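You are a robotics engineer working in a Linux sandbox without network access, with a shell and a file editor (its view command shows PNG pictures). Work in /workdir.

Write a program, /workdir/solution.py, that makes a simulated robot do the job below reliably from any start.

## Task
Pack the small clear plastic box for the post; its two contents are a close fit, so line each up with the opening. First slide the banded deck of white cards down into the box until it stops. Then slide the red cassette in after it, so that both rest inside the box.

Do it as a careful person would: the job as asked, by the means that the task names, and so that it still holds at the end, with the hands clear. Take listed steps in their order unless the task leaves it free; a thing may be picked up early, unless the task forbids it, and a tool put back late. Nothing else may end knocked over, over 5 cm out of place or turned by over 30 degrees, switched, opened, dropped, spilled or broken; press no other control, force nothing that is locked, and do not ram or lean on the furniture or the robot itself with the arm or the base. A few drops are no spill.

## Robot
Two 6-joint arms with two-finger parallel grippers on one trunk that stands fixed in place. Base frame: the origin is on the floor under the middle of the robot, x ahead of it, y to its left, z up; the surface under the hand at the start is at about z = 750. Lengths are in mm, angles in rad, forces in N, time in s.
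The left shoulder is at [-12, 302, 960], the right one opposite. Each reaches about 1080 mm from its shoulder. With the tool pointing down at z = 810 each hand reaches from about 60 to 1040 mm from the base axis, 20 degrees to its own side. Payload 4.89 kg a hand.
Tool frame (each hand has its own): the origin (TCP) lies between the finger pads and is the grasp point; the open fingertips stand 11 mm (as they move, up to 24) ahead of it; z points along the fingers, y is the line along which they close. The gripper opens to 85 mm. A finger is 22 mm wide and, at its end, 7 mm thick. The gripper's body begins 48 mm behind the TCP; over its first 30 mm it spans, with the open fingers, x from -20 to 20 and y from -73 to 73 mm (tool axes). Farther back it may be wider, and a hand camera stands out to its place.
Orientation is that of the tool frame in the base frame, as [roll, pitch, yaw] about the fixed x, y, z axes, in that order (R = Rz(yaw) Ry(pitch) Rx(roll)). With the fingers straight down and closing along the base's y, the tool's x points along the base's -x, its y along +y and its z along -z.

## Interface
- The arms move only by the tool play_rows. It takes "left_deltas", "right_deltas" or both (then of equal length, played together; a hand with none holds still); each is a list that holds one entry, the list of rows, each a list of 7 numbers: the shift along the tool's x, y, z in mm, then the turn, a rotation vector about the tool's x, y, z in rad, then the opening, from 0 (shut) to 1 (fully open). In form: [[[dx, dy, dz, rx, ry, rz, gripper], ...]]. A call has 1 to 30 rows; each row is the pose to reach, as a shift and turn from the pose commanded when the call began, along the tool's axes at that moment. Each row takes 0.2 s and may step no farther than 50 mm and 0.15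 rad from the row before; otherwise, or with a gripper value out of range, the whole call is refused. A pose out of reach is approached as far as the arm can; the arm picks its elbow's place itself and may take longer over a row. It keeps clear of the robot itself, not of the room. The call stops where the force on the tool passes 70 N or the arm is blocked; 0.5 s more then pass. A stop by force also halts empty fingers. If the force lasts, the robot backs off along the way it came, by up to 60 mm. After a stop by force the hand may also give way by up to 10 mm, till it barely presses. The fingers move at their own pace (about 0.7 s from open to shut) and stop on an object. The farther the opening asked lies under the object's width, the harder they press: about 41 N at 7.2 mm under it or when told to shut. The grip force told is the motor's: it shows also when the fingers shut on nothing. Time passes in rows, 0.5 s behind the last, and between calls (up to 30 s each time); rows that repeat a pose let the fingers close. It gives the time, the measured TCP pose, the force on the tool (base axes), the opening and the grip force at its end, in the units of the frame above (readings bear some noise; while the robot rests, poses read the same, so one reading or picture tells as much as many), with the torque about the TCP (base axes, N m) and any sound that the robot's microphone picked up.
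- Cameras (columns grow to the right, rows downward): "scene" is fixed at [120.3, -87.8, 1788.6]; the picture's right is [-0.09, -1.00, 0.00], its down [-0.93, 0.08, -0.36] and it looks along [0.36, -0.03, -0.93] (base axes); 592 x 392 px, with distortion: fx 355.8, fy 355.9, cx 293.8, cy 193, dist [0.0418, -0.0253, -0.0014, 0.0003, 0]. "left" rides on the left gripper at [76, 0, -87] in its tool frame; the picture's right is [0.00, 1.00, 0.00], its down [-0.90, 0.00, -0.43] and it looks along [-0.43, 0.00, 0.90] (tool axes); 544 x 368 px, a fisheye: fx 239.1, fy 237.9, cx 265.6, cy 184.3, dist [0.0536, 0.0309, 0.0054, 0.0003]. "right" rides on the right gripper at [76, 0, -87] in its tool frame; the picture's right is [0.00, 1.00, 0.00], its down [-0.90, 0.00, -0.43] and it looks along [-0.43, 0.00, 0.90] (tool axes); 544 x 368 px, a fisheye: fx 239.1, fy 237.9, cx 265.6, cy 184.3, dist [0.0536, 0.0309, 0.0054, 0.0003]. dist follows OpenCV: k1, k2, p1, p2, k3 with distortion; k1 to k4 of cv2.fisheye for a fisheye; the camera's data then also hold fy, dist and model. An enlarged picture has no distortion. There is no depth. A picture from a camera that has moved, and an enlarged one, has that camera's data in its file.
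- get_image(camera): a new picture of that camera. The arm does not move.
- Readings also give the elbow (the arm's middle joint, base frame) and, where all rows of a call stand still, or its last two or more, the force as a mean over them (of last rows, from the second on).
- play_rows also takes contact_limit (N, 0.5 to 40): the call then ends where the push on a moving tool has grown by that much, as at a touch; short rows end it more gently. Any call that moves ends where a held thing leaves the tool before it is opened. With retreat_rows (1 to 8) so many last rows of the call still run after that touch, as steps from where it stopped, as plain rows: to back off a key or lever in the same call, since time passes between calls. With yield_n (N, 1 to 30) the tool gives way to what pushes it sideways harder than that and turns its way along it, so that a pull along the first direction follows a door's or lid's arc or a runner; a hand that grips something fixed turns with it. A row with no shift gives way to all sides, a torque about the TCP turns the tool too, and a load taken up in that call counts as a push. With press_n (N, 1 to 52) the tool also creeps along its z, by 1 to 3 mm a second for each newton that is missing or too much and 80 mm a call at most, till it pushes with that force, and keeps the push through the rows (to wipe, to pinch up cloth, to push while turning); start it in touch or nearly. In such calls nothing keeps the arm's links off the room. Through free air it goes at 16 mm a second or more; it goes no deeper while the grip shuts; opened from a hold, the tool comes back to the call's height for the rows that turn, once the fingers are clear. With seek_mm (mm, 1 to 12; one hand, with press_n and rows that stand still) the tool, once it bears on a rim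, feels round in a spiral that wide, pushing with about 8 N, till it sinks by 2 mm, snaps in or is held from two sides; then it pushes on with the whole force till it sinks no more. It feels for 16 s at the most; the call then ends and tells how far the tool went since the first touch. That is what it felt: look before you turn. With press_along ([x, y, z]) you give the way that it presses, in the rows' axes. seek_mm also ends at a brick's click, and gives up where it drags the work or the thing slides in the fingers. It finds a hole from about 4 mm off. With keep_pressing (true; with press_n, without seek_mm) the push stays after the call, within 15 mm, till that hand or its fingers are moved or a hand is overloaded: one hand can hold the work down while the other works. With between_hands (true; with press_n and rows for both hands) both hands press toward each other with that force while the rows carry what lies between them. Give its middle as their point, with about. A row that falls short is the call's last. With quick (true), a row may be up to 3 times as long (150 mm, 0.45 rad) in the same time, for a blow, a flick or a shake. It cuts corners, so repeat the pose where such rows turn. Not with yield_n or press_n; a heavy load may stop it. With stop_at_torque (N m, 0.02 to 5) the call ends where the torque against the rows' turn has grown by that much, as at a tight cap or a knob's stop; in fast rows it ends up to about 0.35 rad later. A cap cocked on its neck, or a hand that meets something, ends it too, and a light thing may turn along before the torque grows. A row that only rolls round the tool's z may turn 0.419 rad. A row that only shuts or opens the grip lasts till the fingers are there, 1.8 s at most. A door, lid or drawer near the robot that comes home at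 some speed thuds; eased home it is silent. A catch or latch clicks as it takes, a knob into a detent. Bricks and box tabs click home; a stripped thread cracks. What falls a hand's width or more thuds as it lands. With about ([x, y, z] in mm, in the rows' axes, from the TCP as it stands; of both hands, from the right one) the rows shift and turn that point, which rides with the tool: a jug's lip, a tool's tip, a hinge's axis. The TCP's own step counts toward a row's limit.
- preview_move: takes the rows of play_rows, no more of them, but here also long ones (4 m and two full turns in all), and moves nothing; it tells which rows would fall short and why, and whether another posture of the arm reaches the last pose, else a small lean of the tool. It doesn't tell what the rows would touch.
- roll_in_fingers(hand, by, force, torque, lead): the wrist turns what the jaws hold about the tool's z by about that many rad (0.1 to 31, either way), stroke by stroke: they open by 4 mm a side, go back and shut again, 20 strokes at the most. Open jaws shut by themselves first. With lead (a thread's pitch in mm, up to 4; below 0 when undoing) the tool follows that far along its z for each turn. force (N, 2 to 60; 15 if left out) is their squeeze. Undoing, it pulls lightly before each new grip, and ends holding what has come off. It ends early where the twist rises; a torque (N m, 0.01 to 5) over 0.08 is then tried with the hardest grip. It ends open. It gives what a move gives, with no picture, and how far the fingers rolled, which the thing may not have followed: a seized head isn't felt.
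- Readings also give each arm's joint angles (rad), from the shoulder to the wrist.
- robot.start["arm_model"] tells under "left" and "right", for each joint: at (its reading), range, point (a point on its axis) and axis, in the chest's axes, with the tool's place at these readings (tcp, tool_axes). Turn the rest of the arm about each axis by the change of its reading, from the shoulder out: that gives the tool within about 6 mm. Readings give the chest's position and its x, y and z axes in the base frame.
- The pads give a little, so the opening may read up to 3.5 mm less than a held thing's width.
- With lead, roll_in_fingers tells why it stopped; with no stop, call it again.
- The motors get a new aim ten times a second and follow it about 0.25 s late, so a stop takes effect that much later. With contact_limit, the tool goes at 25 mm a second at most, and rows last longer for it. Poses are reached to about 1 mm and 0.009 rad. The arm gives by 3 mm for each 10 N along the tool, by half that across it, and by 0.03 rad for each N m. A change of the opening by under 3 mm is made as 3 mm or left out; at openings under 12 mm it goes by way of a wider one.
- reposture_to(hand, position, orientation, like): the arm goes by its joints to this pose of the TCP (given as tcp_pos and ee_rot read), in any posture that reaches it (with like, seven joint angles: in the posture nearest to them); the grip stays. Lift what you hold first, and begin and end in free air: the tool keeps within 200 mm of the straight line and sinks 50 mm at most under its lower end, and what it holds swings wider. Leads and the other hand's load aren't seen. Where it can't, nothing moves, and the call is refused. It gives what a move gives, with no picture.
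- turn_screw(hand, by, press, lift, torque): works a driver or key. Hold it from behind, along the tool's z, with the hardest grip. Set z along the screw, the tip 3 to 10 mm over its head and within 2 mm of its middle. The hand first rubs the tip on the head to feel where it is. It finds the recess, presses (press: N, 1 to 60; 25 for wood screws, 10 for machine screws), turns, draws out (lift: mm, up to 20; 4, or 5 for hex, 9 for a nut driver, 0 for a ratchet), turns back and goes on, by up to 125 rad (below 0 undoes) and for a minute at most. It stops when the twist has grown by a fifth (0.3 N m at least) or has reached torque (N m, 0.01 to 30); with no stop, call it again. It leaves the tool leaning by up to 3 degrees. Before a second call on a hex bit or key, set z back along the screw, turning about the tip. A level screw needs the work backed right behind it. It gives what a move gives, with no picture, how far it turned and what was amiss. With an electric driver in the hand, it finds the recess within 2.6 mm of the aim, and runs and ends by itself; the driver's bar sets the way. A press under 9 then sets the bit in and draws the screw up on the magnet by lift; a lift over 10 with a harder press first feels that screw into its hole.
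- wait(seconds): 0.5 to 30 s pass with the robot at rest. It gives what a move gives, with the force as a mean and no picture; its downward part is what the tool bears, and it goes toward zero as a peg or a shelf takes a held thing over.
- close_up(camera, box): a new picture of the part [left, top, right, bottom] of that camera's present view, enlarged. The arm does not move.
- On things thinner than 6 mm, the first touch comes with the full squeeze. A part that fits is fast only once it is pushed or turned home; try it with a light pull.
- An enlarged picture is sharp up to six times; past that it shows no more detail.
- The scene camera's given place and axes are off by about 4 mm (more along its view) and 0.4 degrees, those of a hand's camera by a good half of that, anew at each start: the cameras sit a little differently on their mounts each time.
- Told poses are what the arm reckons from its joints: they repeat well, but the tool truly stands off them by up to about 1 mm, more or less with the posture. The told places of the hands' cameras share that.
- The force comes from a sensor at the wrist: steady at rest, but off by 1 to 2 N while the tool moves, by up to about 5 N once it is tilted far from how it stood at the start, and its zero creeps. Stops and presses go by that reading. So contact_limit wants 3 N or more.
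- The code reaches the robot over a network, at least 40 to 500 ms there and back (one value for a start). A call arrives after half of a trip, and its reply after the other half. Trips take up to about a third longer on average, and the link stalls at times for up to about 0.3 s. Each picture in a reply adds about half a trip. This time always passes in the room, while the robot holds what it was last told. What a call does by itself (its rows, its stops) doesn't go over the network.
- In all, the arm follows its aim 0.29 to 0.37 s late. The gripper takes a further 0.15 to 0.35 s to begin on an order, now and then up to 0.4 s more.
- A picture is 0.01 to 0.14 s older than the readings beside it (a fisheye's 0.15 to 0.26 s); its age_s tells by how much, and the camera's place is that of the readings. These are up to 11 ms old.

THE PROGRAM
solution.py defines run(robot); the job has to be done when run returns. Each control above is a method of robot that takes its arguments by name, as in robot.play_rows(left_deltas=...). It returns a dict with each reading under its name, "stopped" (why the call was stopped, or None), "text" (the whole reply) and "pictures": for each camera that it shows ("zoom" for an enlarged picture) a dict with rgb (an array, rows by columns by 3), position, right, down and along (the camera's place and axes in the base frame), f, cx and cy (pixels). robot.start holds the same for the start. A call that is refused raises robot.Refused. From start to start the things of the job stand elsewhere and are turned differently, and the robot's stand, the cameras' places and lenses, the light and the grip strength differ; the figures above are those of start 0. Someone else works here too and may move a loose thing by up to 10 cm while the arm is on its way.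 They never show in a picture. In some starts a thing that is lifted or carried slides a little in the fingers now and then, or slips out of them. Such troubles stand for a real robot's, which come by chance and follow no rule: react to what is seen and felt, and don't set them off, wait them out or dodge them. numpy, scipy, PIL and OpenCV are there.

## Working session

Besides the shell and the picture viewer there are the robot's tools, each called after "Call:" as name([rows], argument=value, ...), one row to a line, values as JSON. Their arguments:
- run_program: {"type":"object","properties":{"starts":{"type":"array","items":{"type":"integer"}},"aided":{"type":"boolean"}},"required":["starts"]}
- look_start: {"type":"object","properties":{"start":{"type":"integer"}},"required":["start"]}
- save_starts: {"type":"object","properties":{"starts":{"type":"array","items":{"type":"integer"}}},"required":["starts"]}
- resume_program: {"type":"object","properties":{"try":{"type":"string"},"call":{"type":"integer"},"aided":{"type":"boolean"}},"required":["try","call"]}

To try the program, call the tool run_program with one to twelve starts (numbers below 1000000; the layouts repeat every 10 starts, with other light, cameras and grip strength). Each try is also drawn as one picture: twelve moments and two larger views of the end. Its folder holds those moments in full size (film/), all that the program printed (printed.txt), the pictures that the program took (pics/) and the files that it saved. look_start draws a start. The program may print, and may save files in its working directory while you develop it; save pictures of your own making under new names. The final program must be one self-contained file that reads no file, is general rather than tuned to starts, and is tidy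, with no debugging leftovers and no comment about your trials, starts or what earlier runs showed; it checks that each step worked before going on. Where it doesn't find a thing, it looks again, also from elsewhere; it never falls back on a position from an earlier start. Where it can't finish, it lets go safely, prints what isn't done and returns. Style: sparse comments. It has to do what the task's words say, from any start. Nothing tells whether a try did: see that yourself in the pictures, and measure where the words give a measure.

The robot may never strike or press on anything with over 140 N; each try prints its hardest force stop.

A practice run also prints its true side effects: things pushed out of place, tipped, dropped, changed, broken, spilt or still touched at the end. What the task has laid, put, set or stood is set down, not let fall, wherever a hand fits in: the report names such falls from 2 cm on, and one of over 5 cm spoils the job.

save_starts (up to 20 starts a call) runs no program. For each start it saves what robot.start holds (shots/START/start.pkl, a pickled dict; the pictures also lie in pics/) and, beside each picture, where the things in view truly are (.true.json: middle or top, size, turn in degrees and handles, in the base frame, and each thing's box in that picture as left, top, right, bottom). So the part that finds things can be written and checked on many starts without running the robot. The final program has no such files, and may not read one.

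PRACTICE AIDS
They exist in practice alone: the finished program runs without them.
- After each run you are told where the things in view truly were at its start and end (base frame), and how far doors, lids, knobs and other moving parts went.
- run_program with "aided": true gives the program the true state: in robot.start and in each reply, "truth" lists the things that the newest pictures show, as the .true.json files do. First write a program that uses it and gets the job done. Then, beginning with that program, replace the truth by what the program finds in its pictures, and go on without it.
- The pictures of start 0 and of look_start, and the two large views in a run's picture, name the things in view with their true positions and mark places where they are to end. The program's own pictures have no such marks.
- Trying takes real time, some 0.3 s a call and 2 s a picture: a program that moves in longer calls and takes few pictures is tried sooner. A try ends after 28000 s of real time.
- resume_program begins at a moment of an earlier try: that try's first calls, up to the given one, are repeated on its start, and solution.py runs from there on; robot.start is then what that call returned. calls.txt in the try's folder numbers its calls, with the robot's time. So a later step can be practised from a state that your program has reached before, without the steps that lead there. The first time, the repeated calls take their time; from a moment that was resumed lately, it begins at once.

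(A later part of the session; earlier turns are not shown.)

Call:
run_program(starts=[65,61,63,66,67,68,69,75], aided=true)

```text
start 65: the program ran to its end; ended at 338 s after 123 calls; force stops 0; side effects: none; picture: runs/013_start65/film.png
truly, at the start (base frame, mm): banded card deck middle [783.0, 128.0, 755.0], turned 2.0 degrees; clear card box top [1062.0, -358.0, 784.0], turned -110.0 degrees; cassette middle [619.0, -390.0, 755.0], turned -66.0 degrees; mug middle [895.0, -380.0, 803.0], turned 110.0 degrees
truly, at the end (base frame, mm): banded card deck middle [1063.0, -357.0, 791.0], turned -110.0 degrees; clear card box top [1062.0, -358.0, 784.0], turned -111.0 degrees; cassette middle [1062.0, -358.0, 812.0], turned -111.0 degrees
truly, parts that move: laptop lid turns from 0 (shut) to 110 (open) degrees: -0 at the start, -0 to -0 on the way, -0 at the end; notebook cover turns from 0 (shut) to 178 (open) degrees: -0 at the start, -0 to -0 on the way, -0 at the end; fifth octave c key turns from 0 (shut) to 3 (open) degrees: -0 at the start, -0 to -0 on the way, -0 at the end; fourth octave a sharp key turns from 0 (shut) to 3 (open) degrees: -0 at the start, -0 to -0 on the way, -0 at the end; fourth octave b key turns from 0 (shut) to 3 (open) degrees: -0 at the start, -0 to -0 on the way, -0 at the end; fourth octave a key turns from 0 (shut) to 3 (open) degrees: -0 at the start, -0 to -0 on the way, -0 at the end; fourth octave g sharp key turns from 0 (shut) to 3 (open) degrees: -0 at the start, -0 to -0 on the way, -0 at the end; fourth octave g key turns from 0 (shut) to 3 (open) degrees: -0 at the start, -0 to -0 on the way, -0 at the end
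the cassette is not where it was
the fingers cannot get at the cassette
the fingers cannot get at the cassette
the fingers cannot get at the cassette
the fingers cannot get at the cassette
the fingers cannot get at the cassette
the fingers cannot get at the cassette
the fingers cannot get at the cassette
the fingers cannot get at the cassette
the fingers cannot get at the cassette
the fingers cannot get at the cassette
the fingers cannot get at the cassette
the fingers cannot get at the cassette
the deck is in the box
not done: the cassette is not in the box

start 61: the program ran to its end; ended at 223 s after 104 calls; force stops 0; side effects: none; picture: runs/013_start61/film.png
truly, at the start (base frame, mm): banded card deck middle [401.0, -9.0, 755.0], turned 87.0 degrees; clear card box top [812.0, -358.0, 784.0], turned -110.0 degrees; cassette middle [421.0, -342.0, 755.0], turned -15.0 degrees; fourth octave c key middle [676.0, 37.0, 799.0], turned to -0.0 degrees (shut 0.0, open 3.0); fourth octave d key middle [678.0, 11.0, 799.0], turned to -0.0 degrees (shut 0.0, open 3.0); fourth octave c sharp key middle [709.0, 26.0, 804.0], turned to -0.0 degrees (shut 0.0, open 3.0); third octave b key middle [674.0, 57.0, 799.0], turned to -0.0 degrees (shut 0.0, open 3.0); fourth octave d sharp key middle [709.0, -3.0, 804.0], turned to -0.0 degrees (shut 0.0, open 3.0); fourth octave e key middle [677.0, -15.0, 799.0], turned to -0.0 degrees (shut 0.0, open 3.0); third octave a sharp key middle [708.0, 68.0, 804.0], turned to -0.0 degrees (shut 0.0, open 3.0); third octave a key middle [675.0, 82.0, 799.0], turned to -0.0 degrees (shut 0.0, open 3.0); fourth octave f key middle [676.0, -35.0, 799.0], turned to -0.0 degrees (shut 0.0, open 3.0);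 third octave g sharp key middle [707.0, 96.0, 804.0], turned to -0.0 degrees (shut 0.0, open 3.0); fourth octave f sharp key middle [710.0, -45.0, 804.0], turned to -0.0 degrees (shut 0.0, open 3.0); third octave g key middle [675.0, 108.0, 799.0], turned to -0.0 degrees (shut 0.0, open 3.0); fourth octave g key middle [678.0, -60.0, 799.0], turned to -0.0 degrees (shut 0.0, open 3.0)
truly, at the end (base frame, mm): banded card deck middle [813.0, -354.0, 791.0], turned 71.0 degrees; clear card box top [811.0, -357.0, 784.0], turned -110.0 degrees; cassette middle [811.0, -359.0, 801.0], turned 71.0 degrees; mug middle [645.0, -380.0, 803.0], turned 110.0 degrees; first octave b key middle [667.0, 392.0, 799.0], turned to -0.0 degrees (shut 0.0, open 3.0); first octave a key middle [668.0, 417.0, 799.0], turned to -0.0 degrees (shut 0.0, open 3.0); second octave c key middle [669.0, 373.0, 799.0], turned to -0.0 degrees (shut 0.0, open 3.0); first octave g key middle [668.0, 443.0, 799.0], turned to -0.0 degrees (shut 0.0, open 3.0); first octave f key middle [666.0, 469.0, 799.0], turned to -0.0 degrees (shut 0.0, open 3.0); second octave d key middle [671.0, 347.0, 799.0], turned to -0.0 degrees (shut 0.0, open 3.0); first octave e key middle [667.0, 488.0, 799.0], turned to -0.0 degrees (shut 0.0, open 3.0); second octave e key middle [670.0, 320.0, 799.0], turned to -0.0 degrees (shut 0.0, open 3.0); second octave f key middle [669.0, 301.0, 799.0], turned to -0.0 degrees (shut 0.0, open 3.0); first octave d key middle [667.0, 514.0, 799.0], turned to -0.0 degrees (shut 0.0, open 3.0); first octave a sharp key middle [701.0, 404.0, 804.0], turned to -0.0 degrees (shut 0.0, open 3.0); first octave g sharp key middle [700.0, 431.0, 804.0], turned to -0.0 degrees (shut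 0.0, open 3.0)
truly, parts that move: fourth octave c key turns from 0 (shut) to 3 (open) degrees: -0 at the start, -0 to -0 on the way, -0 at the end; fourth octave d key turns from 0 (shut) to 3 (open) degrees: -0 at the start, -0 to -0 on the way, -0 at the end; fourth octave c sharp key turns from 0 (shut) to 3 (open) degrees: -0 at the start, -0 to -0 on the way, -0 at the end; third octave b key turns from 0 (shut) to 3 (open) degrees: -0 at the start, -0 to -0 on the way, -0 at the end; fourth octave d sharp key turns from 0 (shut) to 3 (open) degrees: -0 at the start, -0 to -0 on the way, -0 at the end; fourth octave e key turns from 0 (shut) to 3 (open) degrees: -0 at the start, -0 to -0 on the way, -0 at the end; third octave a sharp key turns from 0 (shut) to 3 (open) degrees: -0 at the start, -0 to -0 on the way, -0 at the end; third octave a key turns from 0 (shut) to 3 (open) degrees: -0 at the start, -0 to -0 on the way, -0 at the end
the deck is not where it was
the deck slipped out of the fingers
the deck slipped out of the fingers
the deck is in the box
the cassette is in the box

start 63: the program ran to its end; ended at 173 s after 75 calls; force stops 0; side effects: none; picture: runs/013_start63/film.png
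truly, at the start (base frame, mm): banded card deck middle [340.0, -46.0, 755.0], turned 58.0 degrees; clear card box top [762.0, -358.0, 784.0], turned -110.0 degrees; cassette middle [489.0, -179.0, 755.0], turned -112.0 degrees; fourth octave d key middle [628.0, 11.0, 799.0], turned to -0.0 degrees (shut 0.0, open 3.0); fourth octave c key middle [626.0, 37.0, 799.0], turned to -0.0 degrees (shut 0.0, open 3.0); fourth octave e key middle [627.0, -15.0, 799.0], turned to -0.0 degrees (shut 0.0, open 3.0); third octave b key middle [624.0, 57.0, 799.0], turned to -0.0 degrees (shut 0.0, open 3.0); fourth octave f key middle [626.0, -35.0, 799.0], turned to -0.0 degrees (shut 0.0, open 3.0); fourth octave c sharp key middle [659.0, 26.0, 804.0], turned to -0.0 degrees (shut 0.0, open 3.0); fourth octave d sharp key middle [659.0, -3.0, 804.0], turned to -0.0 degrees (shut 0.0, open 3.0); third octave a key middle [625.0, 82.0, 799.0], turned to -0.0 degrees (shut 0.0, open 3.0); third octave a sharp key middle [658.0, 68.0, 804.0], turned to -0.0 degrees (shut 0.0, open 3.0); fourth octave g key middle [628.0, -60.0, 799.0], turned to -0.0 degrees (shut 0.0, open 3.0); fourth octave f sharp key middle [660.0, -45.0, 804.0], turned to -0.0 degrees (shut 0.0, open 3.0); third octave g key middle [625.0, 108.0, 799.0], turned to -0.0 degrees (shut 0.0, open 3.0); third octave g sharp key middle [657.0, 96.0, 804.0], turned to -0.0 degrees (shut 0.0, open 3.0)
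truly, at the end (base frame, mm): banded card deck middle [765.0, -353.0, 791.0], turned -110.0 degrees; clear card box top [763.0, -357.0, 784.0], turned -110.0 degrees; cassette middle [763.0, -358.0, 801.0], turned -110.0 degrees; mug middle [595.0, -380.0, 803.0], turned 110.0 degrees; first octave b key middle [617.0, 392.0, 799.0], turned to -0.0 degrees (shut 0.0, open 3.0); first octave a key middle [618.0, 417.0, 799.0], turned to -0.0 degrees (shut 0.0, open 3.0); second octave c key middle [619.0, 373.0, 799.0], turned to -0.0 degrees (shut 0.0, open 3.0); first octave g key middle [618.0, 443.0, 799.0], turned to -0.0 degrees (shut 0.0, open 3.0); first octave f key middle [616.0, 469.0, 799.0], turned to -0.0 degrees (shut 0.0, open 3.0); second octave d key middle [621.0, 347.0, 799.0], turned to -0.0 degrees (shut 0.0, open 3.0); second octave e key middle [620.0, 320.0, 799.0], turned to -0.0 degrees (shut 0.0, open 3.0); first octave e key middle [617.0, 488.0, 799.0], turned to -0.0 degrees (shut 0.0, open 3.0); second octave f key middle [619.0, 301.0, 799.0], turned to -0.0 degrees (shut 0.0, open 3.0); first octave a sharp key middle [651.0, 404.0, 804.0], turned to -0.0 degrees (shut 0.0, open 3.0); first octave g sharp key middle [650.0, 431.0, 804.0], turned to -0.0 degrees (shut 0.0, open 3.0); first octave d key middle [617.0, 514.0, 799.0], turned to -0.0 degrees (shut 0.0, open 3.0)
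truly, parts that move: fourth octave d key turns from 0 (shut) to 3 (open) degrees: -0 at the start, -0 to -0 on the way, -0 at the end; fourth octave c key turns from 0 (shut) to 3 (open) degrees: -0 at the start, -0 to -0 on the way, -0 at the end; fourth octave e key turns from 0 (shut) to 3 (open) degrees: -0 at the start, -0 to -0 on the way, -0 at the end; third octave b key turns from 0 (shut) to 3 (open) degrees: -0 at the start, -0 to -0 on the way, -0 at the end; fourth octave f key turns from 0 (shut) to 3 (open) degrees: -0 at the start, -0 to -0 on the way, -0 at the end; fourth octave c sharp key turns from 0 (shut) to 3 (open) degrees: -0 at the start, -0 to -0 on the way, -0 at the end; fourth octave d sharp key turns from 0 (shut) to 3 (open) degrees: -0 at the start, -0 to -0 on the way, -0 at the end; third octave a key turns from 0 (shut) to 3 (open) degrees: -0 at the start, -0 to -0 on the way, -0 at the end
the deck is in the box
the cassette is in the box

start 66: the program ran to its end; ended at 171 s after 76 calls; force stops 0; side effects: none; picture: runs/013_start66/film.png
truly, at the start (base frame, mm): banded card deck middle [368.0, -13.0, 755.0], turned 122.0 degrees; clear card box top [762.0, -358.0, 784.0], turned -110.0 degrees; cassette middle [349.0, -461.0, 755.0], turned 22.0 degrees; fourth octave a key middle [629.0, -86.0, 799.0], turned to -0.0 degrees (shut 0.0, open 3.0); fourth octave g key middle [628.0, -60.0, 799.0], turned to -0.0 degrees (shut 0.0, open 3.0); fourth octave b key middle [628.0, -111.0, 799.0], turned to -0.0 degrees (shut 0.0, open 3.0); fourth octave f key middle [626.0, -35.0, 799.0], turned to -0.0 degrees (shut 0.0, open 3.0); fourth octave e key middle [627.0, -15.0, 799.0], turned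 to -0.0 degrees (shut 0.0, open 3.0); fifth octave c key middle [637.0, -133.0, 799.0], turned to -0.0 degrees (shut 0.0, open 3.0); fourth octave d key middle [628.0, 11.0, 799.0], turned to -0.0 degrees (shut 0.0, open 3.0); fourth octave g sharp key middle [661.0, -72.0, 804.0], turned to -0.0 degrees (shut 0.0, open 3.0); fourth octave a sharp key middle [661.0, -100.0, 804.0], turned to -0.0 degrees (shut 0.0, open 3.0); fourth octave f sharp key middle [660.0, -45.0, 804.0], turned to -0.0 degrees (shut 0.0, open 3.0); fourth octave c key middle [626.0, 37.0, 799.0], turned to -0.0 degrees (shut 0.0, open 3.0); fourth octave d sharp key middle [659.0, -3.0, 804.0], turned to -0.0 degrees (shut 0.0, open 3.0); third octave b key middle [624.0, 56.0, 799.0], turned to -0.0 degrees (shut 0.0, open 3.0)
truly, at the end (base frame, mm): banded card deck middle [765.0, -353.0, 791.0], turned 70.0 degrees; clear card box top [763.0, -357.0, 784.0], turned -110.0 degrees; cassette middle [762.0, -359.0, 801.0], turned -110.0 degrees; mug middle [595.0, -380.0, 803.0], turned 110.0 degrees; first octave b key middle [617.0, 392.0, 799.0], turned to -0.0 degrees (shut 0.0, open 3.0); first octave a key middle [618.0, 417.0, 799.0], turned to -0.0 degrees (shut 0.0, open 3.0); second octave c key middle [619.0, 373.0, 799.0], turned to -0.0 degrees (shut 0.0, open 3.0); first octave g key middle [618.0, 443.0, 799.0], turned to -0.0 degrees (shut 0.0, open 3.0); first octave f key middle [616.0, 469.0, 799.0], turned to -0.0 degrees (shut 0.0, open 3.0); second octave d key middle [621.0, 346.0, 799.0], turned to -0.0 degrees (shut 0.0, open 3.0); second octave e key middle [620.0, 320.0, 799.0], turned to -0.0 degrees (shut 0.0, open 3.0); first octave e key middle [617.0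, 488.0, 799.0], turned to -0.0 degrees (shut 0.0, open 3.0); second octave f key middle [619.0, 301.0, 799.0], turned to -0.0 degrees (shut 0.0, open 3.0); first octave a sharp key middle [651.0, 403.0, 804.0], turned to -0.0 degrees (shut 0.0, open 3.0); first octave g sharp key middle [650.0, 431.0, 804.0], turned to -0.0 degrees (shut 0.0, open 3.0); first octave d key middle [617.0, 514.0, 799.0], turned to -0.0 degrees (shut 0.0, open 3.0)
truly, parts that move: fourth octave a key turns from 0 (shut) to 3 (open) degrees: -0 at the start, -0 to -0 on the way, -0 at the end; fourth octave g key turns from 0 (shut) to 3 (open) degrees: -0 at the start, -0 to -0 on the way, -0 at the end; fourth octave b key turns from 0 (shut) to 3 (open) degrees: -0 at the start, -0 to -0 on the way, -0 at the end; fourth octave f key turns from 0 (shut) to 3 (open) degrees: -0 at the start, -0 to -0 on the way, -0 at the end; fourth octave e key turns from 0 (shut) to 3 (open) degrees: -0 at the start, -0 to -0 on the way, -0 at the end; fifth octave c key turns from 0 (shut) to 3 (open) degrees: -0 at the start, -0 to -0 on the way, -0 at the end; fourth octave d key turns from 0 (shut) to 3 (open) degrees: -0 at the start, -0 to -0 on the way, -0 at the end; fourth octave g sharp key turns from 0 (shut) to 3 (open) degrees: -0 at the start, -0 to -0 on the way, -0 at the end
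the deck is in the box
the cassette is in the box

start 67: the program ran to its end; ended at 161 s after 74 calls; force stops 0; side effects: none; picture: runs/013_start67/film.png
truly, at the start (base frame, mm): banded card deck middle [481.0, 75.0, 755.0], turned -107.0 degrees; clear card box top [812.0, -358.0, 784.0], turned -110.0 degrees; cassette middle [437.0, -345.0, 755.0], turned -175.0 degrees; mug middle [645.0, -380.0, 803.0], turned 110.0 degrees; third octave b key middle [674.0, 57.0, 799.0], turned to -0.0 degrees (shut 0.0, open 3.0); third octave a key middle [675.0, 82.0, 799.0], turned to -0.0 degrees (shut 0.0, open 3.0); fourth octave c key middle [676.0, 37.0, 799.0], turned to -0.0 degrees (shut 0.0, open 3.0); third octave g key middle [675.0, 108.0, 799.0], turned to -0.0 degrees (shut 0.0, open 3.0); fourth octave d key middle [678.0, 11.0, 799.0], turned to -0.0 degrees (shut 0.0, open 3.0); third octave f key middle [673.0, 133.0, 799.0], turned to -0.0 degrees (shut 0.0, open 3.0); third octave a sharp key middle [708.0, 68.0, 804.0], turned to -0.0 degrees (shut 0.0, open 3.0); third octave g sharp key middle [707.0, 96.0, 804.0], turned to -0.0 degrees (shut 0.0, open 3.0); fourth octave e key middle [677.0, -15.0, 799.0], turned to -0.0 degrees (shut 0.0, open 3.0); third octave e key middle [674.0, 153.0, 799.0], turned to -0.0 degrees (shut 0.0, open 3.0); fourth octave c sharp key middle [709.0, 26.0, 804.0], turned to -0.0 degrees (shut 0.0, open 3.0); third octave f sharp key middle [707.0, 123.0, 804.0], turned to -0.0 degrees (shut 0.0, open 3.0)
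truly, at the end (base frame, mm): banded card deck middle [814.0, -354.0, 791.0], turned -111.0 degrees; clear card box top [813.0, -357.0, 784.0], turned -111.0 degrees; cassette middle [813.0, -359.0, 801.0], turned -110.0 degrees; mug middle [645.0, -380.0, 803.0], turned 110.0 degrees; first octave b key middle [667.0, 392.0, 799.0], turned to -0.0 degrees (shut 0.0, open 3.0); first octave a key middle [668.0, 417.0, 799.0], turned to -0.0 degrees (shut 0.0, open 3.0); second octave c key middle [669.0, 373.0, 799.0], turned to -0.0 degrees (shut 0.0, open 3.0); first octave g key middle [668.0, 443.0, 799.0], turned to -0.0 degrees (shut 0.0, open 3.0); first octave f key middle [666.0, 469.0, 799.0], turned to -0.0 degrees (shut 0.0, open 3.0); second octave d key middle [671.0, 347.0, 799.0], turned to -0.0 degrees (shut 0.0, open 3.0); first octave e key middle [667.0, 488.0, 799.0], turned to -0.0 degrees (shut 0.0, open 3.0); second octave e key middle [670.0, 320.0, 799.0], turned to -0.0 degrees (shut 0.0, open 3.0); second octave f key middle [669.0, 301.0, 799.0], turned to -0.0 degrees (shut 0.0, open 3.0); first octave d key middle [667.0, 514.0, 799.0], turned to -0.0 degrees (shut 0.0, open 3.0); first octave a sharp key middle [701.0, 404.0, 804.0], turned to -0.0 degrees (shut 0.0, open 3.0); coaster middle [645.0, -380.0, 753.0], turned -90.0 degrees
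truly, parts that move: third octave b key turns from 0 (shut) to 3 (open) degrees: -0 at the start, -0 to -0 on the way, -0 at the end; third octave a key turns from 0 (shut) to 3 (open) degrees: -0 at the start, -0 to -0 on the way, -0 at the end; fourth octave c key turns from 0 (shut) to 3 (open) degrees: -0 at the start, -0 to -0 on the way, -0 at the end; third octave g key turns from 0 (shut) to 3 (open) degrees: -0 at the start, -0 to -0 on the way, -0 at the end; fourth octave d key turns from 0 (shut) to 3 (open) degrees: -0 at the start, -0 to -0 on the way, -0 at the end; third octave f key turns from 0 (shut) to 3 (open) degrees: -0 at the start, -0 to -0 on the way, -0 at the end; third octave a sharp key turns from 0 (shut) to 3 (open) degrees: -0 at the start, -0 to -0 on the way, -0 at the end; third octave g sharp key turns from 0 (shut) to 3 (open) degrees: -0 at the start, -0 to -0 on the way, -0 at the end
the deck is in the box
the cassette is in the box

start 68: the program ran to its end; ended at 167 s after 75 calls; force stops 0; side effects: none; picture: runs/013_start68/film.png
truly, at the start (base frame, mm): banded card deck middle [379.0, 109.0, 755.0], turned -113.0 degrees; clear card box top [762.0, -358.0, 784.0], turned -110.0 degrees; cassette middle [305.0, -88.0, 755.0], turned 21.0 degrees; third octave a key middle [625.0, 82.0, 799.0], turned to -0.0 degrees (shut 0.0, open 3.0); third octave g key middle [625.0, 108.0, 799.0], turned to -0.0 degrees (shut 0.0, open 3.0); third octave b key middle [624.0, 57.0, 799.0], turned to -0.0 degrees (shut 0.0, open 3.0); third octave f key middle [623.0, 133.0, 799.0], turned to -0.0 degrees (shut 0.0, open 3.0); fourth octave c key middle [626.0, 37.0, 799.0], turned to -0.0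 degrees (shut 0.0, open 3.0); third octave g sharp key middle [657.0, 96.0, 804.0], turned to -0.0 degrees (shut 0.0, open 3.0); third octave a sharp key middle [658.0, 68.0, 804.0], turned to -0.0 degrees (shut 0.0, open 3.0); third octave f sharp key middle [657.0, 123.0, 804.0], turned to -0.0 degrees (shut 0.0, open 3.0); third octave e key middle [624.0, 153.0, 799.0], turned to -0.0 degrees (shut 0.0, open 3.0); fourth octave d key middle [628.0, 11.0, 799.0], turned to -0.0 degrees (shut 0.0, open 3.0); fourth octave c sharp key middle [659.0, 26.0, 804.0], turned to -0.0 degrees (shut 0.0, open 3.0); third octave d key middle [624.0, 179.0, 799.0], turned to -0.0 degrees (shut 0.0, open 3.0); third octave d sharp key middle [656.0, 165.0, 804.0], turned to -0.0 degrees (shut 0.0, open 3.0)
truly, at the end (base frame, mm): banded card deck middle [763.0, -355.0, 791.0], turned 70.0 degrees; clear card box top [761.0, -357.0, 784.0], turned -110.0 degrees; cassette middle [761.0, -358.0, 801.0], turned 70.0 degrees; mug middle [595.0, -380.0, 803.0], turned 110.0 degrees; first octave b key middle [617.0, 392.0, 799.0], turned to -0.0 degrees (shut 0.0, open 3.0); first octave a key middle [618.0, 417.0, 799.0], turned to -0.0 degrees (shut 0.0, open 3.0); second octave c key middle [619.0, 373.0, 799.0], turned to -0.0 degrees (shut 0.0, open 3.0); first octave g key middle [618.0, 443.0, 799.0], turned to -0.0 degrees (shut 0.0, open 3.0); first octave f key middle [616.0, 469.0, 799.0], turned to -0.0 degrees (shut 0.0, open 3.0); second octave d key middle [621.0, 347.0, 799.0], turned to -0.0 degrees (shut 0.0, open 3.0); second octave e key middle [620.0, 320.0, 799.0], turned to -0.0 degrees (shut 0.0, open 3.0); first octave e key middle [617.0, 488.0,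 799.0], turned to -0.0 degrees (shut 0.0, open 3.0); second octave f key middle [619.0, 301.0, 799.0], turned to -0.0 degrees (shut 0.0, open 3.0); first octave a sharp key middle [651.0, 404.0, 804.0], turned to -0.0 degrees (shut 0.0, open 3.0); first octave g sharp key middle [650.0, 431.0, 804.0], turned to -0.0 degrees (shut 0.0, open 3.0); first octave d key middle [617.0, 514.0, 799.0], turned to -0.0 degrees (shut 0.0, open 3.0)
truly, parts that move: third octave a key turns from 0 (shut) to 3 (open) degrees: -0 at the start, -0 to -0 on the way, -0 at the end; third octave g key turns from 0 (shut) to 3 (open) degrees: -0 at the start, -0 to -0 on the way, -0 at the end; third octave b key turns from 0 (shut) to 3 (open) degrees: -0 at the start, -0 to -0 on the way, -0 at the end; third octave f key turns from 0 (shut) to 3 (open) degrees: -0 at the start, -0 to -0 on the way, -0 at the end; fourth octave c key turns from 0 (shut) to 3 (open) degrees: -0 at the start, -0 to -0 on the way, -0 at the end; third octave g sharp key turns from 0 (shut) to 3 (open) degrees: -0 at the start, -0 to -0 on the way, -0 at the end; third octave a sharp key turns from 0 (shut) to 3 (open) degrees: -0 at the start, -0 to -0 on the way, -0 at the end; third octave f sharp key turns from 0 (shut) to 3 (open) degrees: -0 at the start, -0 to -0 on the way, -0 at the end
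the deck is in the box
the cassette is in the box

start 69: the program ran to its end; ended at 312 s after 152 calls; force stops 0; side effects: none; picture: runs/013_start69/film.png
truly, at the start (base frame, mm): banded card deck middle [461.0, -57.0, 755.0], turned 66.0 degrees; clear card box top [762.0, -358.0, 784.0], turned -110.0 degrees; cassette middle [295.0, -296.0, 755.0], turned -2.0 degrees; fourth octave e key middle [627.0, -15.0, 799.0], turned to -0.0 degrees (shut 0.0, open 3.0); fourth octave f key middle [626.0, -35.0, 799.0], turned to -0.0 degrees (shut 0.0, open 3.0); fourth octave d key middle [628.0, 11.0, 799.0], turned to -0.0 degrees (shut 0.0, open 3.0); fourth octave c key middle [626.0, 37.0, 799.0], turned to -0.0 degrees (shut 0.0, open 3.0); fourth octave g key middle [628.0, -60.0, 799.0], turned to -0.0 degrees (shut 0.0, open 3.0); third octave b key middle [624.0, 57.0, 799.0], turned to -0.0 degrees (shut 0.0, open 3.0); fourth octave a key middle [629.0, -86.0, 799.0], turned to -0.0 degrees (shut 0.0, open 3.0); third octave a key middle [625.0, 82.0, 799.0], turned to -0.0 degrees (shut 0.0, open 3.0); fourth octave d sharp key middle [659.0, -3.0, 804.0], turned to -0.0 degrees (shut 0.0, open 3.0); fourth octave c sharp key middle [659.0, 26.0, 804.0], turned to -0.0 degrees (shut 0.0, open 3.0); mug middle [595.0, -380.0, 803.0], turned 110.0 degrees; fourth octave f sharp key middle [660.0, -45.0, 804.0], turned to -0.0 degrees (shut 0.0, open 3.0); fourth octave b key middle [628.0, -111.0, 799.0], turned to -0.0 degrees (shut 0.0, open 3.0)
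truly, at the end (base frame, mm): banded card deck middle [761.0, -353.0, 791.0], turned 70.0 degrees; clear card box top [761.0, -357.0, 784.0], turned -109.0 degrees; cassette middle [760.0, -360.0, 801.0], turned 71.0 degrees; mug middle [595.0, -380.0, 803.0], turned 110.0 degrees; first octave b key middle [617.0, 392.0, 799.0], turned to -0.0 degrees (shut 0.0, open 3.0); first octave a key middle [618.0, 417.0, 799.0], turned to -0.0 degrees (shut 0.0, open 3.0); second octave c key middle [619.0, 373.0, 799.0], turned to -0.0 degrees (shut 0.0, open 3.0); first octave g key middle [618.0, 443.0, 799.0], turned to -0.0 degrees (shut 0.0, open 3.0); first octave f key middle [616.0, 469.0, 799.0], turned to -0.0 degrees (shut 0.0, open 3.0); second octave d key middle [621.0, 347.0, 799.0], turned to -0.0 degrees (shut 0.0, open 3.0); second octave e key middle [620.0, 320.0, 799.0], turned to -0.0 degrees (shut 0.0, open 3.0); first octave e key middle [617.0, 488.0, 799.0], turned to -0.0 degrees (shut 0.0, open 3.0); second octave f key middle [619.0, 301.0, 799.0], turned to -0.0 degrees (shut 0.0, open 3.0); first octave a sharp key middle [651.0, 404.0, 804.0], turned to -0.0 degrees (shut 0.0, open 3.0); first octave g sharp key middle [650.0, 431.0, 804.0], turned to -0.0 degrees (shut 0.0, open 3.0); first octave d key middle [617.0, 514.0, 799.0], turned to -0.0 degrees (shut 0.0, open 3.0)
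truly, parts that move: fourth octave e key turns from 0 (shut) to 3 (open) degrees: -0 at the start, -0 to -0 on the way, -0 at the end; fourth octave f key turns from 0 (shut) to 3 (open) degrees: -0 at the start, -0 to -0 on the way, -0 at the end; fourth octave d key turns from 0 (shut) to 3 (open) degrees: -0 at the start, -0 to -0 on the way, -0 at the end; fourth octave c key turns from 0 (shut) to 3 (open) degrees: -0 at the start, -0 to -0 on the way, -0 at the end; fourth octave g key turns from 0 (shut) to 3 (open) degrees: -0 at the start, -0 to -0 on the way, -0 at the end; third octave b key turns from 0 (shut) to 3 (open) degrees: -0 at the start, -0 to -0 on the way, -0 at the end; fourth octave a key turns from 0 (shut) to 3 (open) degrees: -0 at the start, -0 to -0 on the way, -0 at the end; third octave a key turns from 0 (shut) to 3 (open) degrees: -0 at the start, -0 to -0 on the way, -0 at the end
the deck slipped out of the fingers
the deck slipped out of the fingers
the deck slipped out of the fingers
the deck slipped out of the fingers
the fingers missed the cassette
the cassette slipped out of the fingers
the deck is in the box
the cassette is in the box

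start 75: the program ran to its end; ended at 185 s after 77 calls; force stops 0; side effects: none; picture: runs/013_start75/film.png
truly, at the start (base frame, mm): banded card deck middle [783.0, 128.0, 755.0], turned 2.0 degrees; clear card box top [1062.0, -358.0, 784.0], turned -110.0 degrees; cassette middle [619.0, -390.0, 755.0], turned -66.0 degrees; third octave g key middle [925.0, 108.0, 799.0], turned to -0.0 degrees (shut 0.0, open 3.0); third octave a key middle [925.0, 82.0, 799.0], turned to -0.0 degrees (shut 0.0, open 3.0); third octave f key middle [923.0, 133.0, 799.0], turned to -0.0 degrees (shut 0.0, open 3.0); third octave b key middle [924.0, 57.0, 799.0], turned to -0.0 degrees (shut 0.0, open 3.0); third octave e key middle [924.0, 153.0, 799.0], turned to -0.0 degrees (shut 0.0, open 3.0); fourth octave c key middle [926.0, 37.0, 799.0], turned to -0.0 degrees (shut 0.0, open 3.0); third octave d key middle [924.0, 179.0, 799.0], turned to -0.0 degrees (shut 0.0, open 3.0); fourth octave d key middle [928.0, 11.0, 799.0], turned to -0.0 degrees (shut 0.0, open 3.0); third octave c key middle [923.0, 205.0, 799.0], turned to -0.0 degrees (shut 0.0, open 3.0); fourth octave e key middle [927.0, -15.0, 799.0], turned to -0.0 degrees (shut 0.0, open 3.0); second octave b key middle [921.0, 224.0, 799.0], turned to -0.0 degrees (shut 0.0, open 3.0); fourth octave f key middle [926.0, -35.0, 799.0], turned to -0.0 degrees (shut 0.0, open 3.0); third octave g sharp key middle [957.0, 96.0, 804.0], turned to -0.0 degrees (shut 0.0, open 3.0)
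truly, at the end (base frame, mm): banded card deck middle [1061.0, -358.0, 791.0], turned -112.0 degrees; clear card box top [1061.0, -358.0, 784.0], turned -111.0 degrees; cassette middle [1063.0, -354.0, 805.0], turned 69.0 degrees
truly, parts that move: third octave g key turns from 0 (shut) to 3 (open) degrees: -0 at the start, -0 to -0 on the way, -0 at the end; third octave a key turns from 0 (shut) to 3 (open) degrees: -0 at the start, -0 to -0 on the way, -0 at the end; third octave f key turns from 0 (shut) to 3 (open) degrees: -0 at the start, -0 to -0 on the way, -0 at the end; third octave b key turns from 0 (shut) to 3 (open) degrees: -0 at the start, -0 to -0 on the way, -0 at the end; third octave e key turns from 0 (shut) to 3 (open) degrees: -0 at the start, -0 to -0 on the way, -0 at the end; fourth octave c key turns from 0 (shut) to 3 (open) degrees: -0 at the start, -0 to -0 on the way, -0 at the end; third octave d key turns from 0 (shut) to 3 (open) degrees: -0 at the start, -0 to -0 on the way, -0 at the end; fourth octave d key turns from 0 (shut) to 3 (open) degrees: -0 at the start, -0 to -0 on the way, -0 at the end
the deck is in the box
the cassette is in the box
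```

```bash
cd /workdir && ls && wc -l src/* && cat build.sh && cat src/core.py src/view.py
```

```text
__pycache__
build.sh
dev.py
lib.py
mont.py
old
old2
pics
pk.py
runs
shots
solution.py
src
start0
t1.py
t2.py
t3.py
t4.py
t5.py
t6.py
t_blk.py
t_box.py
t_find.py
t_items.py
t_ov.py
t_reach.py
t_rect.py
tools_a.py
tri.py
   79 src/core.py
   67 src/debug.py
  150 src/find.py
   93 src/fit.py
  182 src/hand.py
  242 src/job.py
  145 src/seek.py
   76 src/view.py
 1034 total
#!/bin/sh
cd /workdir
cat src/core.py src/view.py src/fit.py src/find.py src/hand.py src/seek.py src/job.py > solution.py
[ "$1" = final ] || cat src/debug.py >> solution.py
python3 -m py_compile solution.py && wc -l solution.py
"""Packs a deck of cards and then a cassette into a clear box.

The fingers don't fit into the box beside either thing. So each is held by one end, slid in at a slant
till its far end rests, and let go just over the rim. Everything is found by fitting its edges to pictures.
"""
import cv2
import numpy as np
from scipy.spatial.transform import Rotation as Rot

UP = np.array([0., 0., 1.])
LEVEL = np.array([1., 1., 0.])
FINGERS_DOWN = np.diag([-1., 1., -1.])
DESK = 750.
FREE_AIR = 915.
ARM_SPAN, WRIST_SIDE, WRIST_LINK, TOOL_LENGTH = 817., 134., 100., 242.
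FULL_GAP = 85.
BOX_WALL, BOX_FLOOR = 2., 3.
MOUNT_SIGMA = np.array([2.5, 2.5, 4., 0.005, 0.005, 0.005])
SLIDE = np.array([10., 10., 2., 0., 0., 0.15])
STAND = np.array([10., 10., 15., 0., 0., 0.15])
TUMBLE = np.array([8., 8., 8., 0.12, 0.12, 0.12])
IN_FINGERS = np.array([5., 0.7, 4., 0.01, 0.08, 0.008])


class Setback(Exception):
    pass


class Dropped(Setback):
    def __init__(self, shape, pose):
        super().__init__(f'the {shape.name} slipped out of the fingers')
        self.pose = pose


def unit(v):
    return v / np.linalg.norm(v)


def attitude(yaw, pitch=0., roll=0.):
    return Rot.from_euler('ZYX', [yaw, pitch, roll]).as_matrix()


class Pose:
    def __init__(self, p, R=np.eye(3)):
        self.p, self.R = np.array(p, float), R

    def __call__(self, points):
        return self.p + points @ self.R.T

    def __mul__(self, other):
        return Pose(self(other.p), self.R @ other.R)

    def inv(self):
        return Pose(-self.R.T @ self.p, self.R.T)

    def moved(self, d):
        return self * Pose(d[:3], Rot.from_rotvec(d[3:]).as_matrix())

    def raised(self, dz):
        return Pose(self.p + dz * UP, self.R)

    def spun(self, angle):
        return Pose(self.p, self.R @ attitude(angle))

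    @property
    def yaw(self):
        return np.arctan2(self.R[1, 0], self.R[0, 0])

    @property
    def tilt(self):
        return np.arccos(min(1., abs(self.R[2, 2])))


def corners(size):
    return np.array([[x, y, z] for x in (1, -1) for y in (1, -1) for z in (1, -1)]) * np.divide(size, 2)


def apart(a, b):
    return np.linalg.norm((a - b) * LEVEL, axis=-1)


def crosses(eye, points, pose, size):
    """Which sight lines from eye to points pass through a block."""
    back = pose.inv()
    a, d = back(eye), back(points) - back(eye)
    d = np.where(np.abs(d) < 1e-9, 1e-9, d)
    t0, t1 = (-np.divide(size, 2) - a) / d, (np.divide(size, 2) - a) / d
    near, far = np.minimum(t0, t1).max(-1), np.maximum(t0, t1).min(-1)
    return (near < far) & (near < 1) & (far > 0)


class View:
    """A picture with its camera. mount corrects the camera's told place; blocks hide what is behind them."""

    def __init__(self, pic, black, mount, blocks=()):
        self.log = cv2.GaussianBlur(np.log(np.maximum(pic['rgb'] - black, 0) + 10).astype(np.float32), (0, 0), 0.7)
        self.size = np.array(self.log.shape[1::-1])
        self.told = Pose(pic['position'], Rot.from_matrix(np.transpose([pic['right'], pic['down'], pic['along']])).as_matrix())
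        self.cam = self.told.moved(mount)
        self.focal = np.array([pic['f'], pic.get('fy', pic['f'])])
        self.centre = np.array([pic['cx'], pic['cy']])
        self.model, self.dist = pic.get('model'), pic.get('dist')
        self.blocks = list(blocks)

    def project(self, points, cam=None):
        cam = cam or self.cam
        q = (points - cam.p) @ cam.R
        if self.model == 'fisheye':
            r = np.maximum(np.hypot(q[..., 0], q[..., 1]), 1e-9)
            t = np.minimum(np.arctan2(r, q[..., 2]), 1.5)
            xy = q[..., :2] * (t * np.polyval([*self.dist[::-1], 1], t * t) / r)[..., None]
        else:
            xy = q[..., :2] / np.maximum(q[..., 2:], 1.)
            if self.model == 'radial':
                xy = xy * np.polyval([self.dist[1], self.dist[0], 1], np.minimum((xy * xy).sum(-1, keepdims=True), 1.3))
        return xy * self.focal + self.centre

    def sees(self, points):
        uv = self.project(points)
        ok = ((uv > 3) & (uv < self.size - 4)).all(-1)
        if self.model == 'fisheye':
            ok &= np.linalg.norm(uv - self.centre, axis=-1) < 1.17 * self.focal[0]
        for pose, size in self.blocks:
            ok[ok] = ~crosses(self.cam.p, points[ok], pose, size)
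        return ok

    def sample(self, uv, blur=0.):
        image = cv2.GaussianBlur(self.log, (0, 0), blur) if blur > 0.6 else self.log
        maps = uv.reshape(len(uv), -1, 2).astype(np.float32)
        return cv2.remap(image, maps, None, cv2.INTER_LINEAR, borderMode=cv2.BORDER_REPLICATE).reshape(*uv.shape[:-1], 3)

    def grain(self, point):
        return np.linalg.norm(point - self.cam.p) / self.focal[0]


class Camera:
    def __init__(self, robot, name):
        self.robot, self.name = robot, name
        self.mount, self.trimmed = np.zeros(6), False
        pic = robot.start['pictures'][name]
        rgb = pic['rgb'].reshape(-1, 3)
        self.black = 0.9 * np.percentile(rgb[rgb.min(1) > 3], 2, axis=0)
        self.first = View(pic, self.black, self.mount)

    def look(self, box=None, blocks=()):
        if box is None:
            pic = self.robot.get_image(camera=self.name)['pictures'][self.name]
        else:
            pic = self.robot.close_up(camera=self.name, box=[int(v) for v in box])['pictures']['zoom']
        return View(pic, self.black, self.mount, blocks)

    def frame(self, points, told):
        uv = self.first.project(points, told.moved(self.mount))
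        low = np.clip(uv.min(0), 0, self.first.size - 40)
        return [*low, *np.clip(uv.max(0), low + 40, self.first.size)]
```

```bash
cd /workdir && cat src/job.py
```

```text
def lowest(shape, pose):
    return pose(corners(shape.size))[:, 2].min()


def resting(shape, pose, z):
    return pose.raised(z - lowest(shape, pose))


def grip_at(shape, inset, lift, pitch):
    """The tool in a thing's axes: pads inset from its -x end, fingertips lift over its underside."""
    R = attitude(0, pitch) @ FINGERS_DOWN
    tips = Pose([inset - shape.size[0] / 2, 0, lift - shape.size[2] / 2 + 11 * abs(np.sin(pitch))], R)
    return tips * Pose([0, 0, -tip_ahead(shape.size[1])])


class Packer(Seeker):
    def __init__(self, robot):
        super().__init__(robot)
        self.box, self.box_known = None, False
        self.packed, self.refused = [], []

    @property
    def rim(self):
        return self.box.p[2] + BOX.size[2] / 2

    @property
    def bed(self):
        return self.rim - BOX.size[2] + BOX_FLOOR + sum(shape.size[2] for shape in self.packed)

    def find_box(self):
        if self.hand.camera.trimmed:
            self.box, _ = self.locate(self.hand, BOX)
        else:
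            self.search([BOX, DECK, CASSETTE])
            if BOX not in self.places:
                raise Setback('the box was not found')
            seen = self.places[BOX].p
            if seen[1] * self.hand.side > 0:
                self.hand, self.helper = self.helper, self.hand
            self.hand.fence = self.desk.fence(self.hand.side)
            self.box = self.survey(self.hand, BOX)
            self.desk.correct(seen, self.box.p)
            self.hand.fence = self.desk.fence(self.hand.side)
        self.box_known = True

    def track_box(self, views):
        box = fit(BOX, self.box, views, SLIDE * [1, 1, 0.2, 1, 1, 0.5])
        self.box_known = support(BOX, box, views) > 0.42
        if not self.box_known:
            raise Setback('the box is not where it was')
        self.box = self.places[BOX] = box

    def inside(self, shape, pose):
        x, y, _ = np.abs(self.box.inv()(pose(corners(shape.size)))).max(0) - BOX.size / 2
        return x < 2 and y < 2 and pose.tilt < 0.15 and abs(pose.p[2] - shape.size[2] / 2 - self.bed) < 5

    def slant(self, shape, grip, end, roll):
        """Where a held thing rests with its far end on the bed and the fingertips just over the rim."""
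        for pitch in np.radians(np.arange(5, 50, 0.5)):
            pose = Pose([0, 0, 0], attitude(0, pitch, roll))
            foot = pose(shape.size / 2 * [1, 0, -1])[0]
            x = (shape.size[0] - pose(corners(shape.size))[:, 0].max() + foot) / 2 - foot
            pose = resting(shape, self.box.spun(end) * Pose([x, 0, 0], pose.R), self.bed)
            if (pose * grip)(fingertips(shape.size[1]))[:, 2].min() > self.rim + 2:
                break
        return pose

    def entry(self, shape, grip, end, roll, side):
        """Dips one far corner into the opening and lays it to its wall, so that the other one has room to follow."""
        goal, dip = self.slant(shape, grip, end, roll), side * max(abs(roll), 0.16) - roll
        to_wall = -side * self.box.spun(end).R[:, 1]
        steps = [(dip, self.rim + 6, -1.2), (dip, self.rim - 4, -1.2), (dip, self.rim - 5, 2.2), (0, self.rim - 9, 2.2), (0, self.bed - 1, 0.6)]
        return [resting(shape, Pose(goal.p + shift * to_wall, goal.R @ attitude(0, 0, turn)), z) * grip for turn, z, shift in steps]

    def ways_in(self, shape, grip):
        """The (cost, end, roll, side) at which the arm can slide a thing in, cheapest first; roll is for reach only."""
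        ways = []
        for end in (0., np.pi):
            for side in (1, -1):
                for roll in side * np.radians(np.arange(0, 37, 3)):
                    tools = self.entry(shape, grip, end, roll, side)
                    if all(map(self.hand.reaches, tools)):
                        ways.append((np.degrees(abs(roll)) + tools[0].tilt + end / 100, end, roll, side))
                        break
        return sorted(ways)

    def hits_box(self, tool, gaps):
        tips = np.concatenate([tool(fingertips(gap)) for gap in gaps])
        return (np.abs(self.box.inv()(tips)) < BOX.size / 2 + [3, 3, 0]).all(1).any()

    def grasps(self, hand, shape, pose):
        """The ways to take a thing by one end, as tool poses, best first."""
        ways, width = [], shape.size[1]
        for pitch in np.radians([0, -8, -16, 8, 16, 25]):
            entries = self.ways_in(shape, grip_at(shape, 10, 3, pitch)) if hand is self.hand else [(0.,)]
            for held in (pose, pose.spun(np.pi)):
                for inset, lift in ((10, 3), (4, 5)):
                    tool = held * grip_at(shape, inset, lift, pitch)
                    if entries and hand.reaches(tool, 3) and hand.reaches(tool.raised(35)) \
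                            and not self.hits_box(tool, np.arange(width, width + 19, 6)):
                        bulk = tool(np.array([[80, 0, -87], [50, 0, -87], [0, 65, -48], [0, -65, -48]]))
                        tried = sum(np.linalg.norm(tool(corners([40] * 3)) - other(corners([40] * 3))) < 15 for other in self.refused)
                        cost = 60 * abs(pitch) + 8 * lift + max(hand.sprawl(tool) + 30, 0) / 4 + 4 * self.desk.crowding(bulk, 50.).sum()
                        ways.append((cost + entries[0][0] + 100 * held.R[2, 0] + 40 * tried, tool))
        return [tool for _, tool in sorted(ways, key=lambda w: w[0])]

    def pick(self, hand, shape, pose, tool):
        width, hold = shape.size[1], tool.inv() * pose
        hand.opening = min(width + 18, FULL_GAP)
        hand.travel(tool.raised(32))
        views = [hand.look(pose, shape.size + [45, 35, 0])]
        seen = fit(shape, pose, views, SLIDE * [0.5, 0.5, 0.4, 1, 1, 0.5])
        self.refused.append(tool)
        if support(shape, seen, views) < 0.5:
            raise Setback(f'the {shape.name} is not where it was')
        tool = seen * hold.inv()
        hand.go(tool.raised(20))
        if hand.feel(tool, step=3.) and hand.tool.p[2] > tool.p[2] + 6:
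            raise Setback(f'the fingers met something beside the {shape.name}')
        hand.set_gap(0.)
        if abs(hand.gap - width) > 4:
            hand.set_gap(min(hand.gap + 15, FULL_GAP))
            raise Setback(f'the fingers missed the {shape.name}')
        hand.held, hand.hold = shape, hold
        hand.go(hand.tool.raised(10), step=10.)
        hand.measure_hold(hand.look(hand.tool * hold, shape.size + 30))
        if not -3 < hand.grip(np.array([0, 0, tip_ahead(width)]))[0] + shape.size[0] / 2 < 24:
            raise Setback(f'the {shape.name} sits badly in the fingers')
        self.refused.pop()

    def carry(self, hand, goal):
        shape, grip = hand.held, hand.grip
        start = hand.tool * grip.inv()
        z = max(self.rim + 45, DESK + 115)
        stops = [start, Pose(self.desk.via(start.p, goal.p), attitude(goal.yaw)), goal]
        hand.go(*[resting(shape, pose, z) * grip for pose in stops], goal * grip)

    def put_aside(self, hand):
        """Lays the held thing on bare desk, where the packing hand reaches it well."""
        shape, now = hand.held, hand.tool * hand.grip.inv()
        places = self.desk.grid[np.argsort(apart(self.desk.grid, now.p) + 2000 * self.desk.crowding(self.desk.grid, 90.))]
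        for p in places:
            goal = resting(shape, Pose(p, attitude(now.yaw)), DESK + 12)
            if self.suits(self.hand, goal, 90) and p[1] * hand.side < 150 and hand.reaches(goal * hand.grip, 20):
                self.carry(hand, goal)
                break
        hand.measure_hold(hand.look(hand.tool * hand.hold, shape.size + 30))
        hand.feel(hand.tool.raised(DESK - 2 - lowest(shape, hand.tool * hand.hold)))
        self.places[shape] = hand.tool * hand.hold
        hand.release()

    def over_box(self, shape):
        """A pose over the opening that shows both the held thing and the box."""
        ways = self.ways_in(shape, self.hand.grip)
        if not ways:
            raise Setback(f'the {shape.name} cannot be brought into the box as it is held')
        _, end, roll, side = ways[0]
        for more in np.arange(0, 0.4, 0.03):
            pose = resting(shape, self.box.spun(end) * Pose([22, 0, 0], attitude(0, 0.14, roll + side * more)), self.rim + 40)
            if self.hand.reaches(pose * self.hand.grip):
                break
        return pose

    def slide_in(self, shape):
        hand = self.hand
        for attempt in range(4):
            view = hand.look(self.box.raised(25), BOX.size + [40, 30, 50])
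            hand.measure_hold(view)
            view.blocks.append((hand.tool * hand.hold, shape.size + 2))
            self.track_box([view])
            heading = (hand.tool * hand.grip.inv()).R[:, 0]
            ways = [way for way in self.ways_in(shape, hand.grip) if self.box.spun(way[1]).R[:, 0] @ heading > 0]
            if not ways:
                break
            start, *stops = self.entry(shape, hand.grip, *ways[attempt % len(ways)][1:])
            hand.go(start.raised(8), start, step=12.)
            hand.feel(*stops)
            hand.measure_hold(hand.look(hand.tool * hand.hold, shape.size + 30))
            if lowest(shape, hand.tool * hand.hold) < self.bed + 8:
                self.places[shape] = Pose([*self.box.p[:2], self.bed + shape.size[2] / 2], self.box.R)
                return hand.release()
            hand.go(hand.tool.raised(self.rim + 12 - lowest(shape, hand.tool * hand.hold)), step=10.)
            hand.go(self.over_box(shape) * hand.grip)
        raise Setback(f'the {shape.name} does not go in as it is held')

    def suits(self, hand, pose, spare):
        return pose.p[1] * hand.side < 200 - spare and hand.reaches(Pose(pose.p + 50 * UP, FINGERS_DOWN), spare)

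    def advance(self, shape):
        """Takes the next step for a thing, by where it is now."""
        if not self.box_known:
            self.find_box()
        if shape not in self.places:
            self.search([shape])
        pose = self.places.get(shape, self.box)
        near_box = apart(pose.p, self.box.p) < 150
        hand = self.hand if near_box or self.suits(self.hand, pose, -10) else self.helper
        if not hand.camera.trimmed:
            self.survey(hand, shape)
        pose, views = self.locate(hand, shape)
        if apart(pose.p, self.box.p) < 100:
            self.track_box(views)
            if self.inside(shape, pose):
                return self.packed.append(shape)
        tools = self.grasps(hand, shape, pose)
        if not tools:
            raise Setback(f'the fingers cannot get at the {shape.name}')
        self.pick(hand, shape, pose, tools[0])
        if hand is self.hand:
            self.carry(hand, self.over_box(shape))
            self.slide_in(shape)

    def empty_hands(self):
        for hand in (self.hand, self.helper):
            if hand.held:
                self.put_aside(hand)

    def pack(self, shape):
        for _ in range(14):
            try:
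                self.empty_hands()
                self.advance(shape)
            except Setback as why:
                print(why)
                if isinstance(why, Dropped):
                    self.places[shape] = resting(shape, Pose(why.pose.p, attitude(why.pose.yaw)), DESK)
            if shape in self.packed:
                return True
        return False


def run(robot):
    packer = Packer(robot)
    for step in (lambda: packer.pack(DECK) and packer.pack(CASSETTE), packer.empty_hands, packer.helper.park, packer.hand.park):
        try:
            step()
        except (Setback, robot.Refused) as why:
            print(why)
    for shape in (DECK, CASSETTE):
        print(f'the {shape.name} is in the box' if shape in packer.packed else f'not done: the {shape.name} is not in the box')
```

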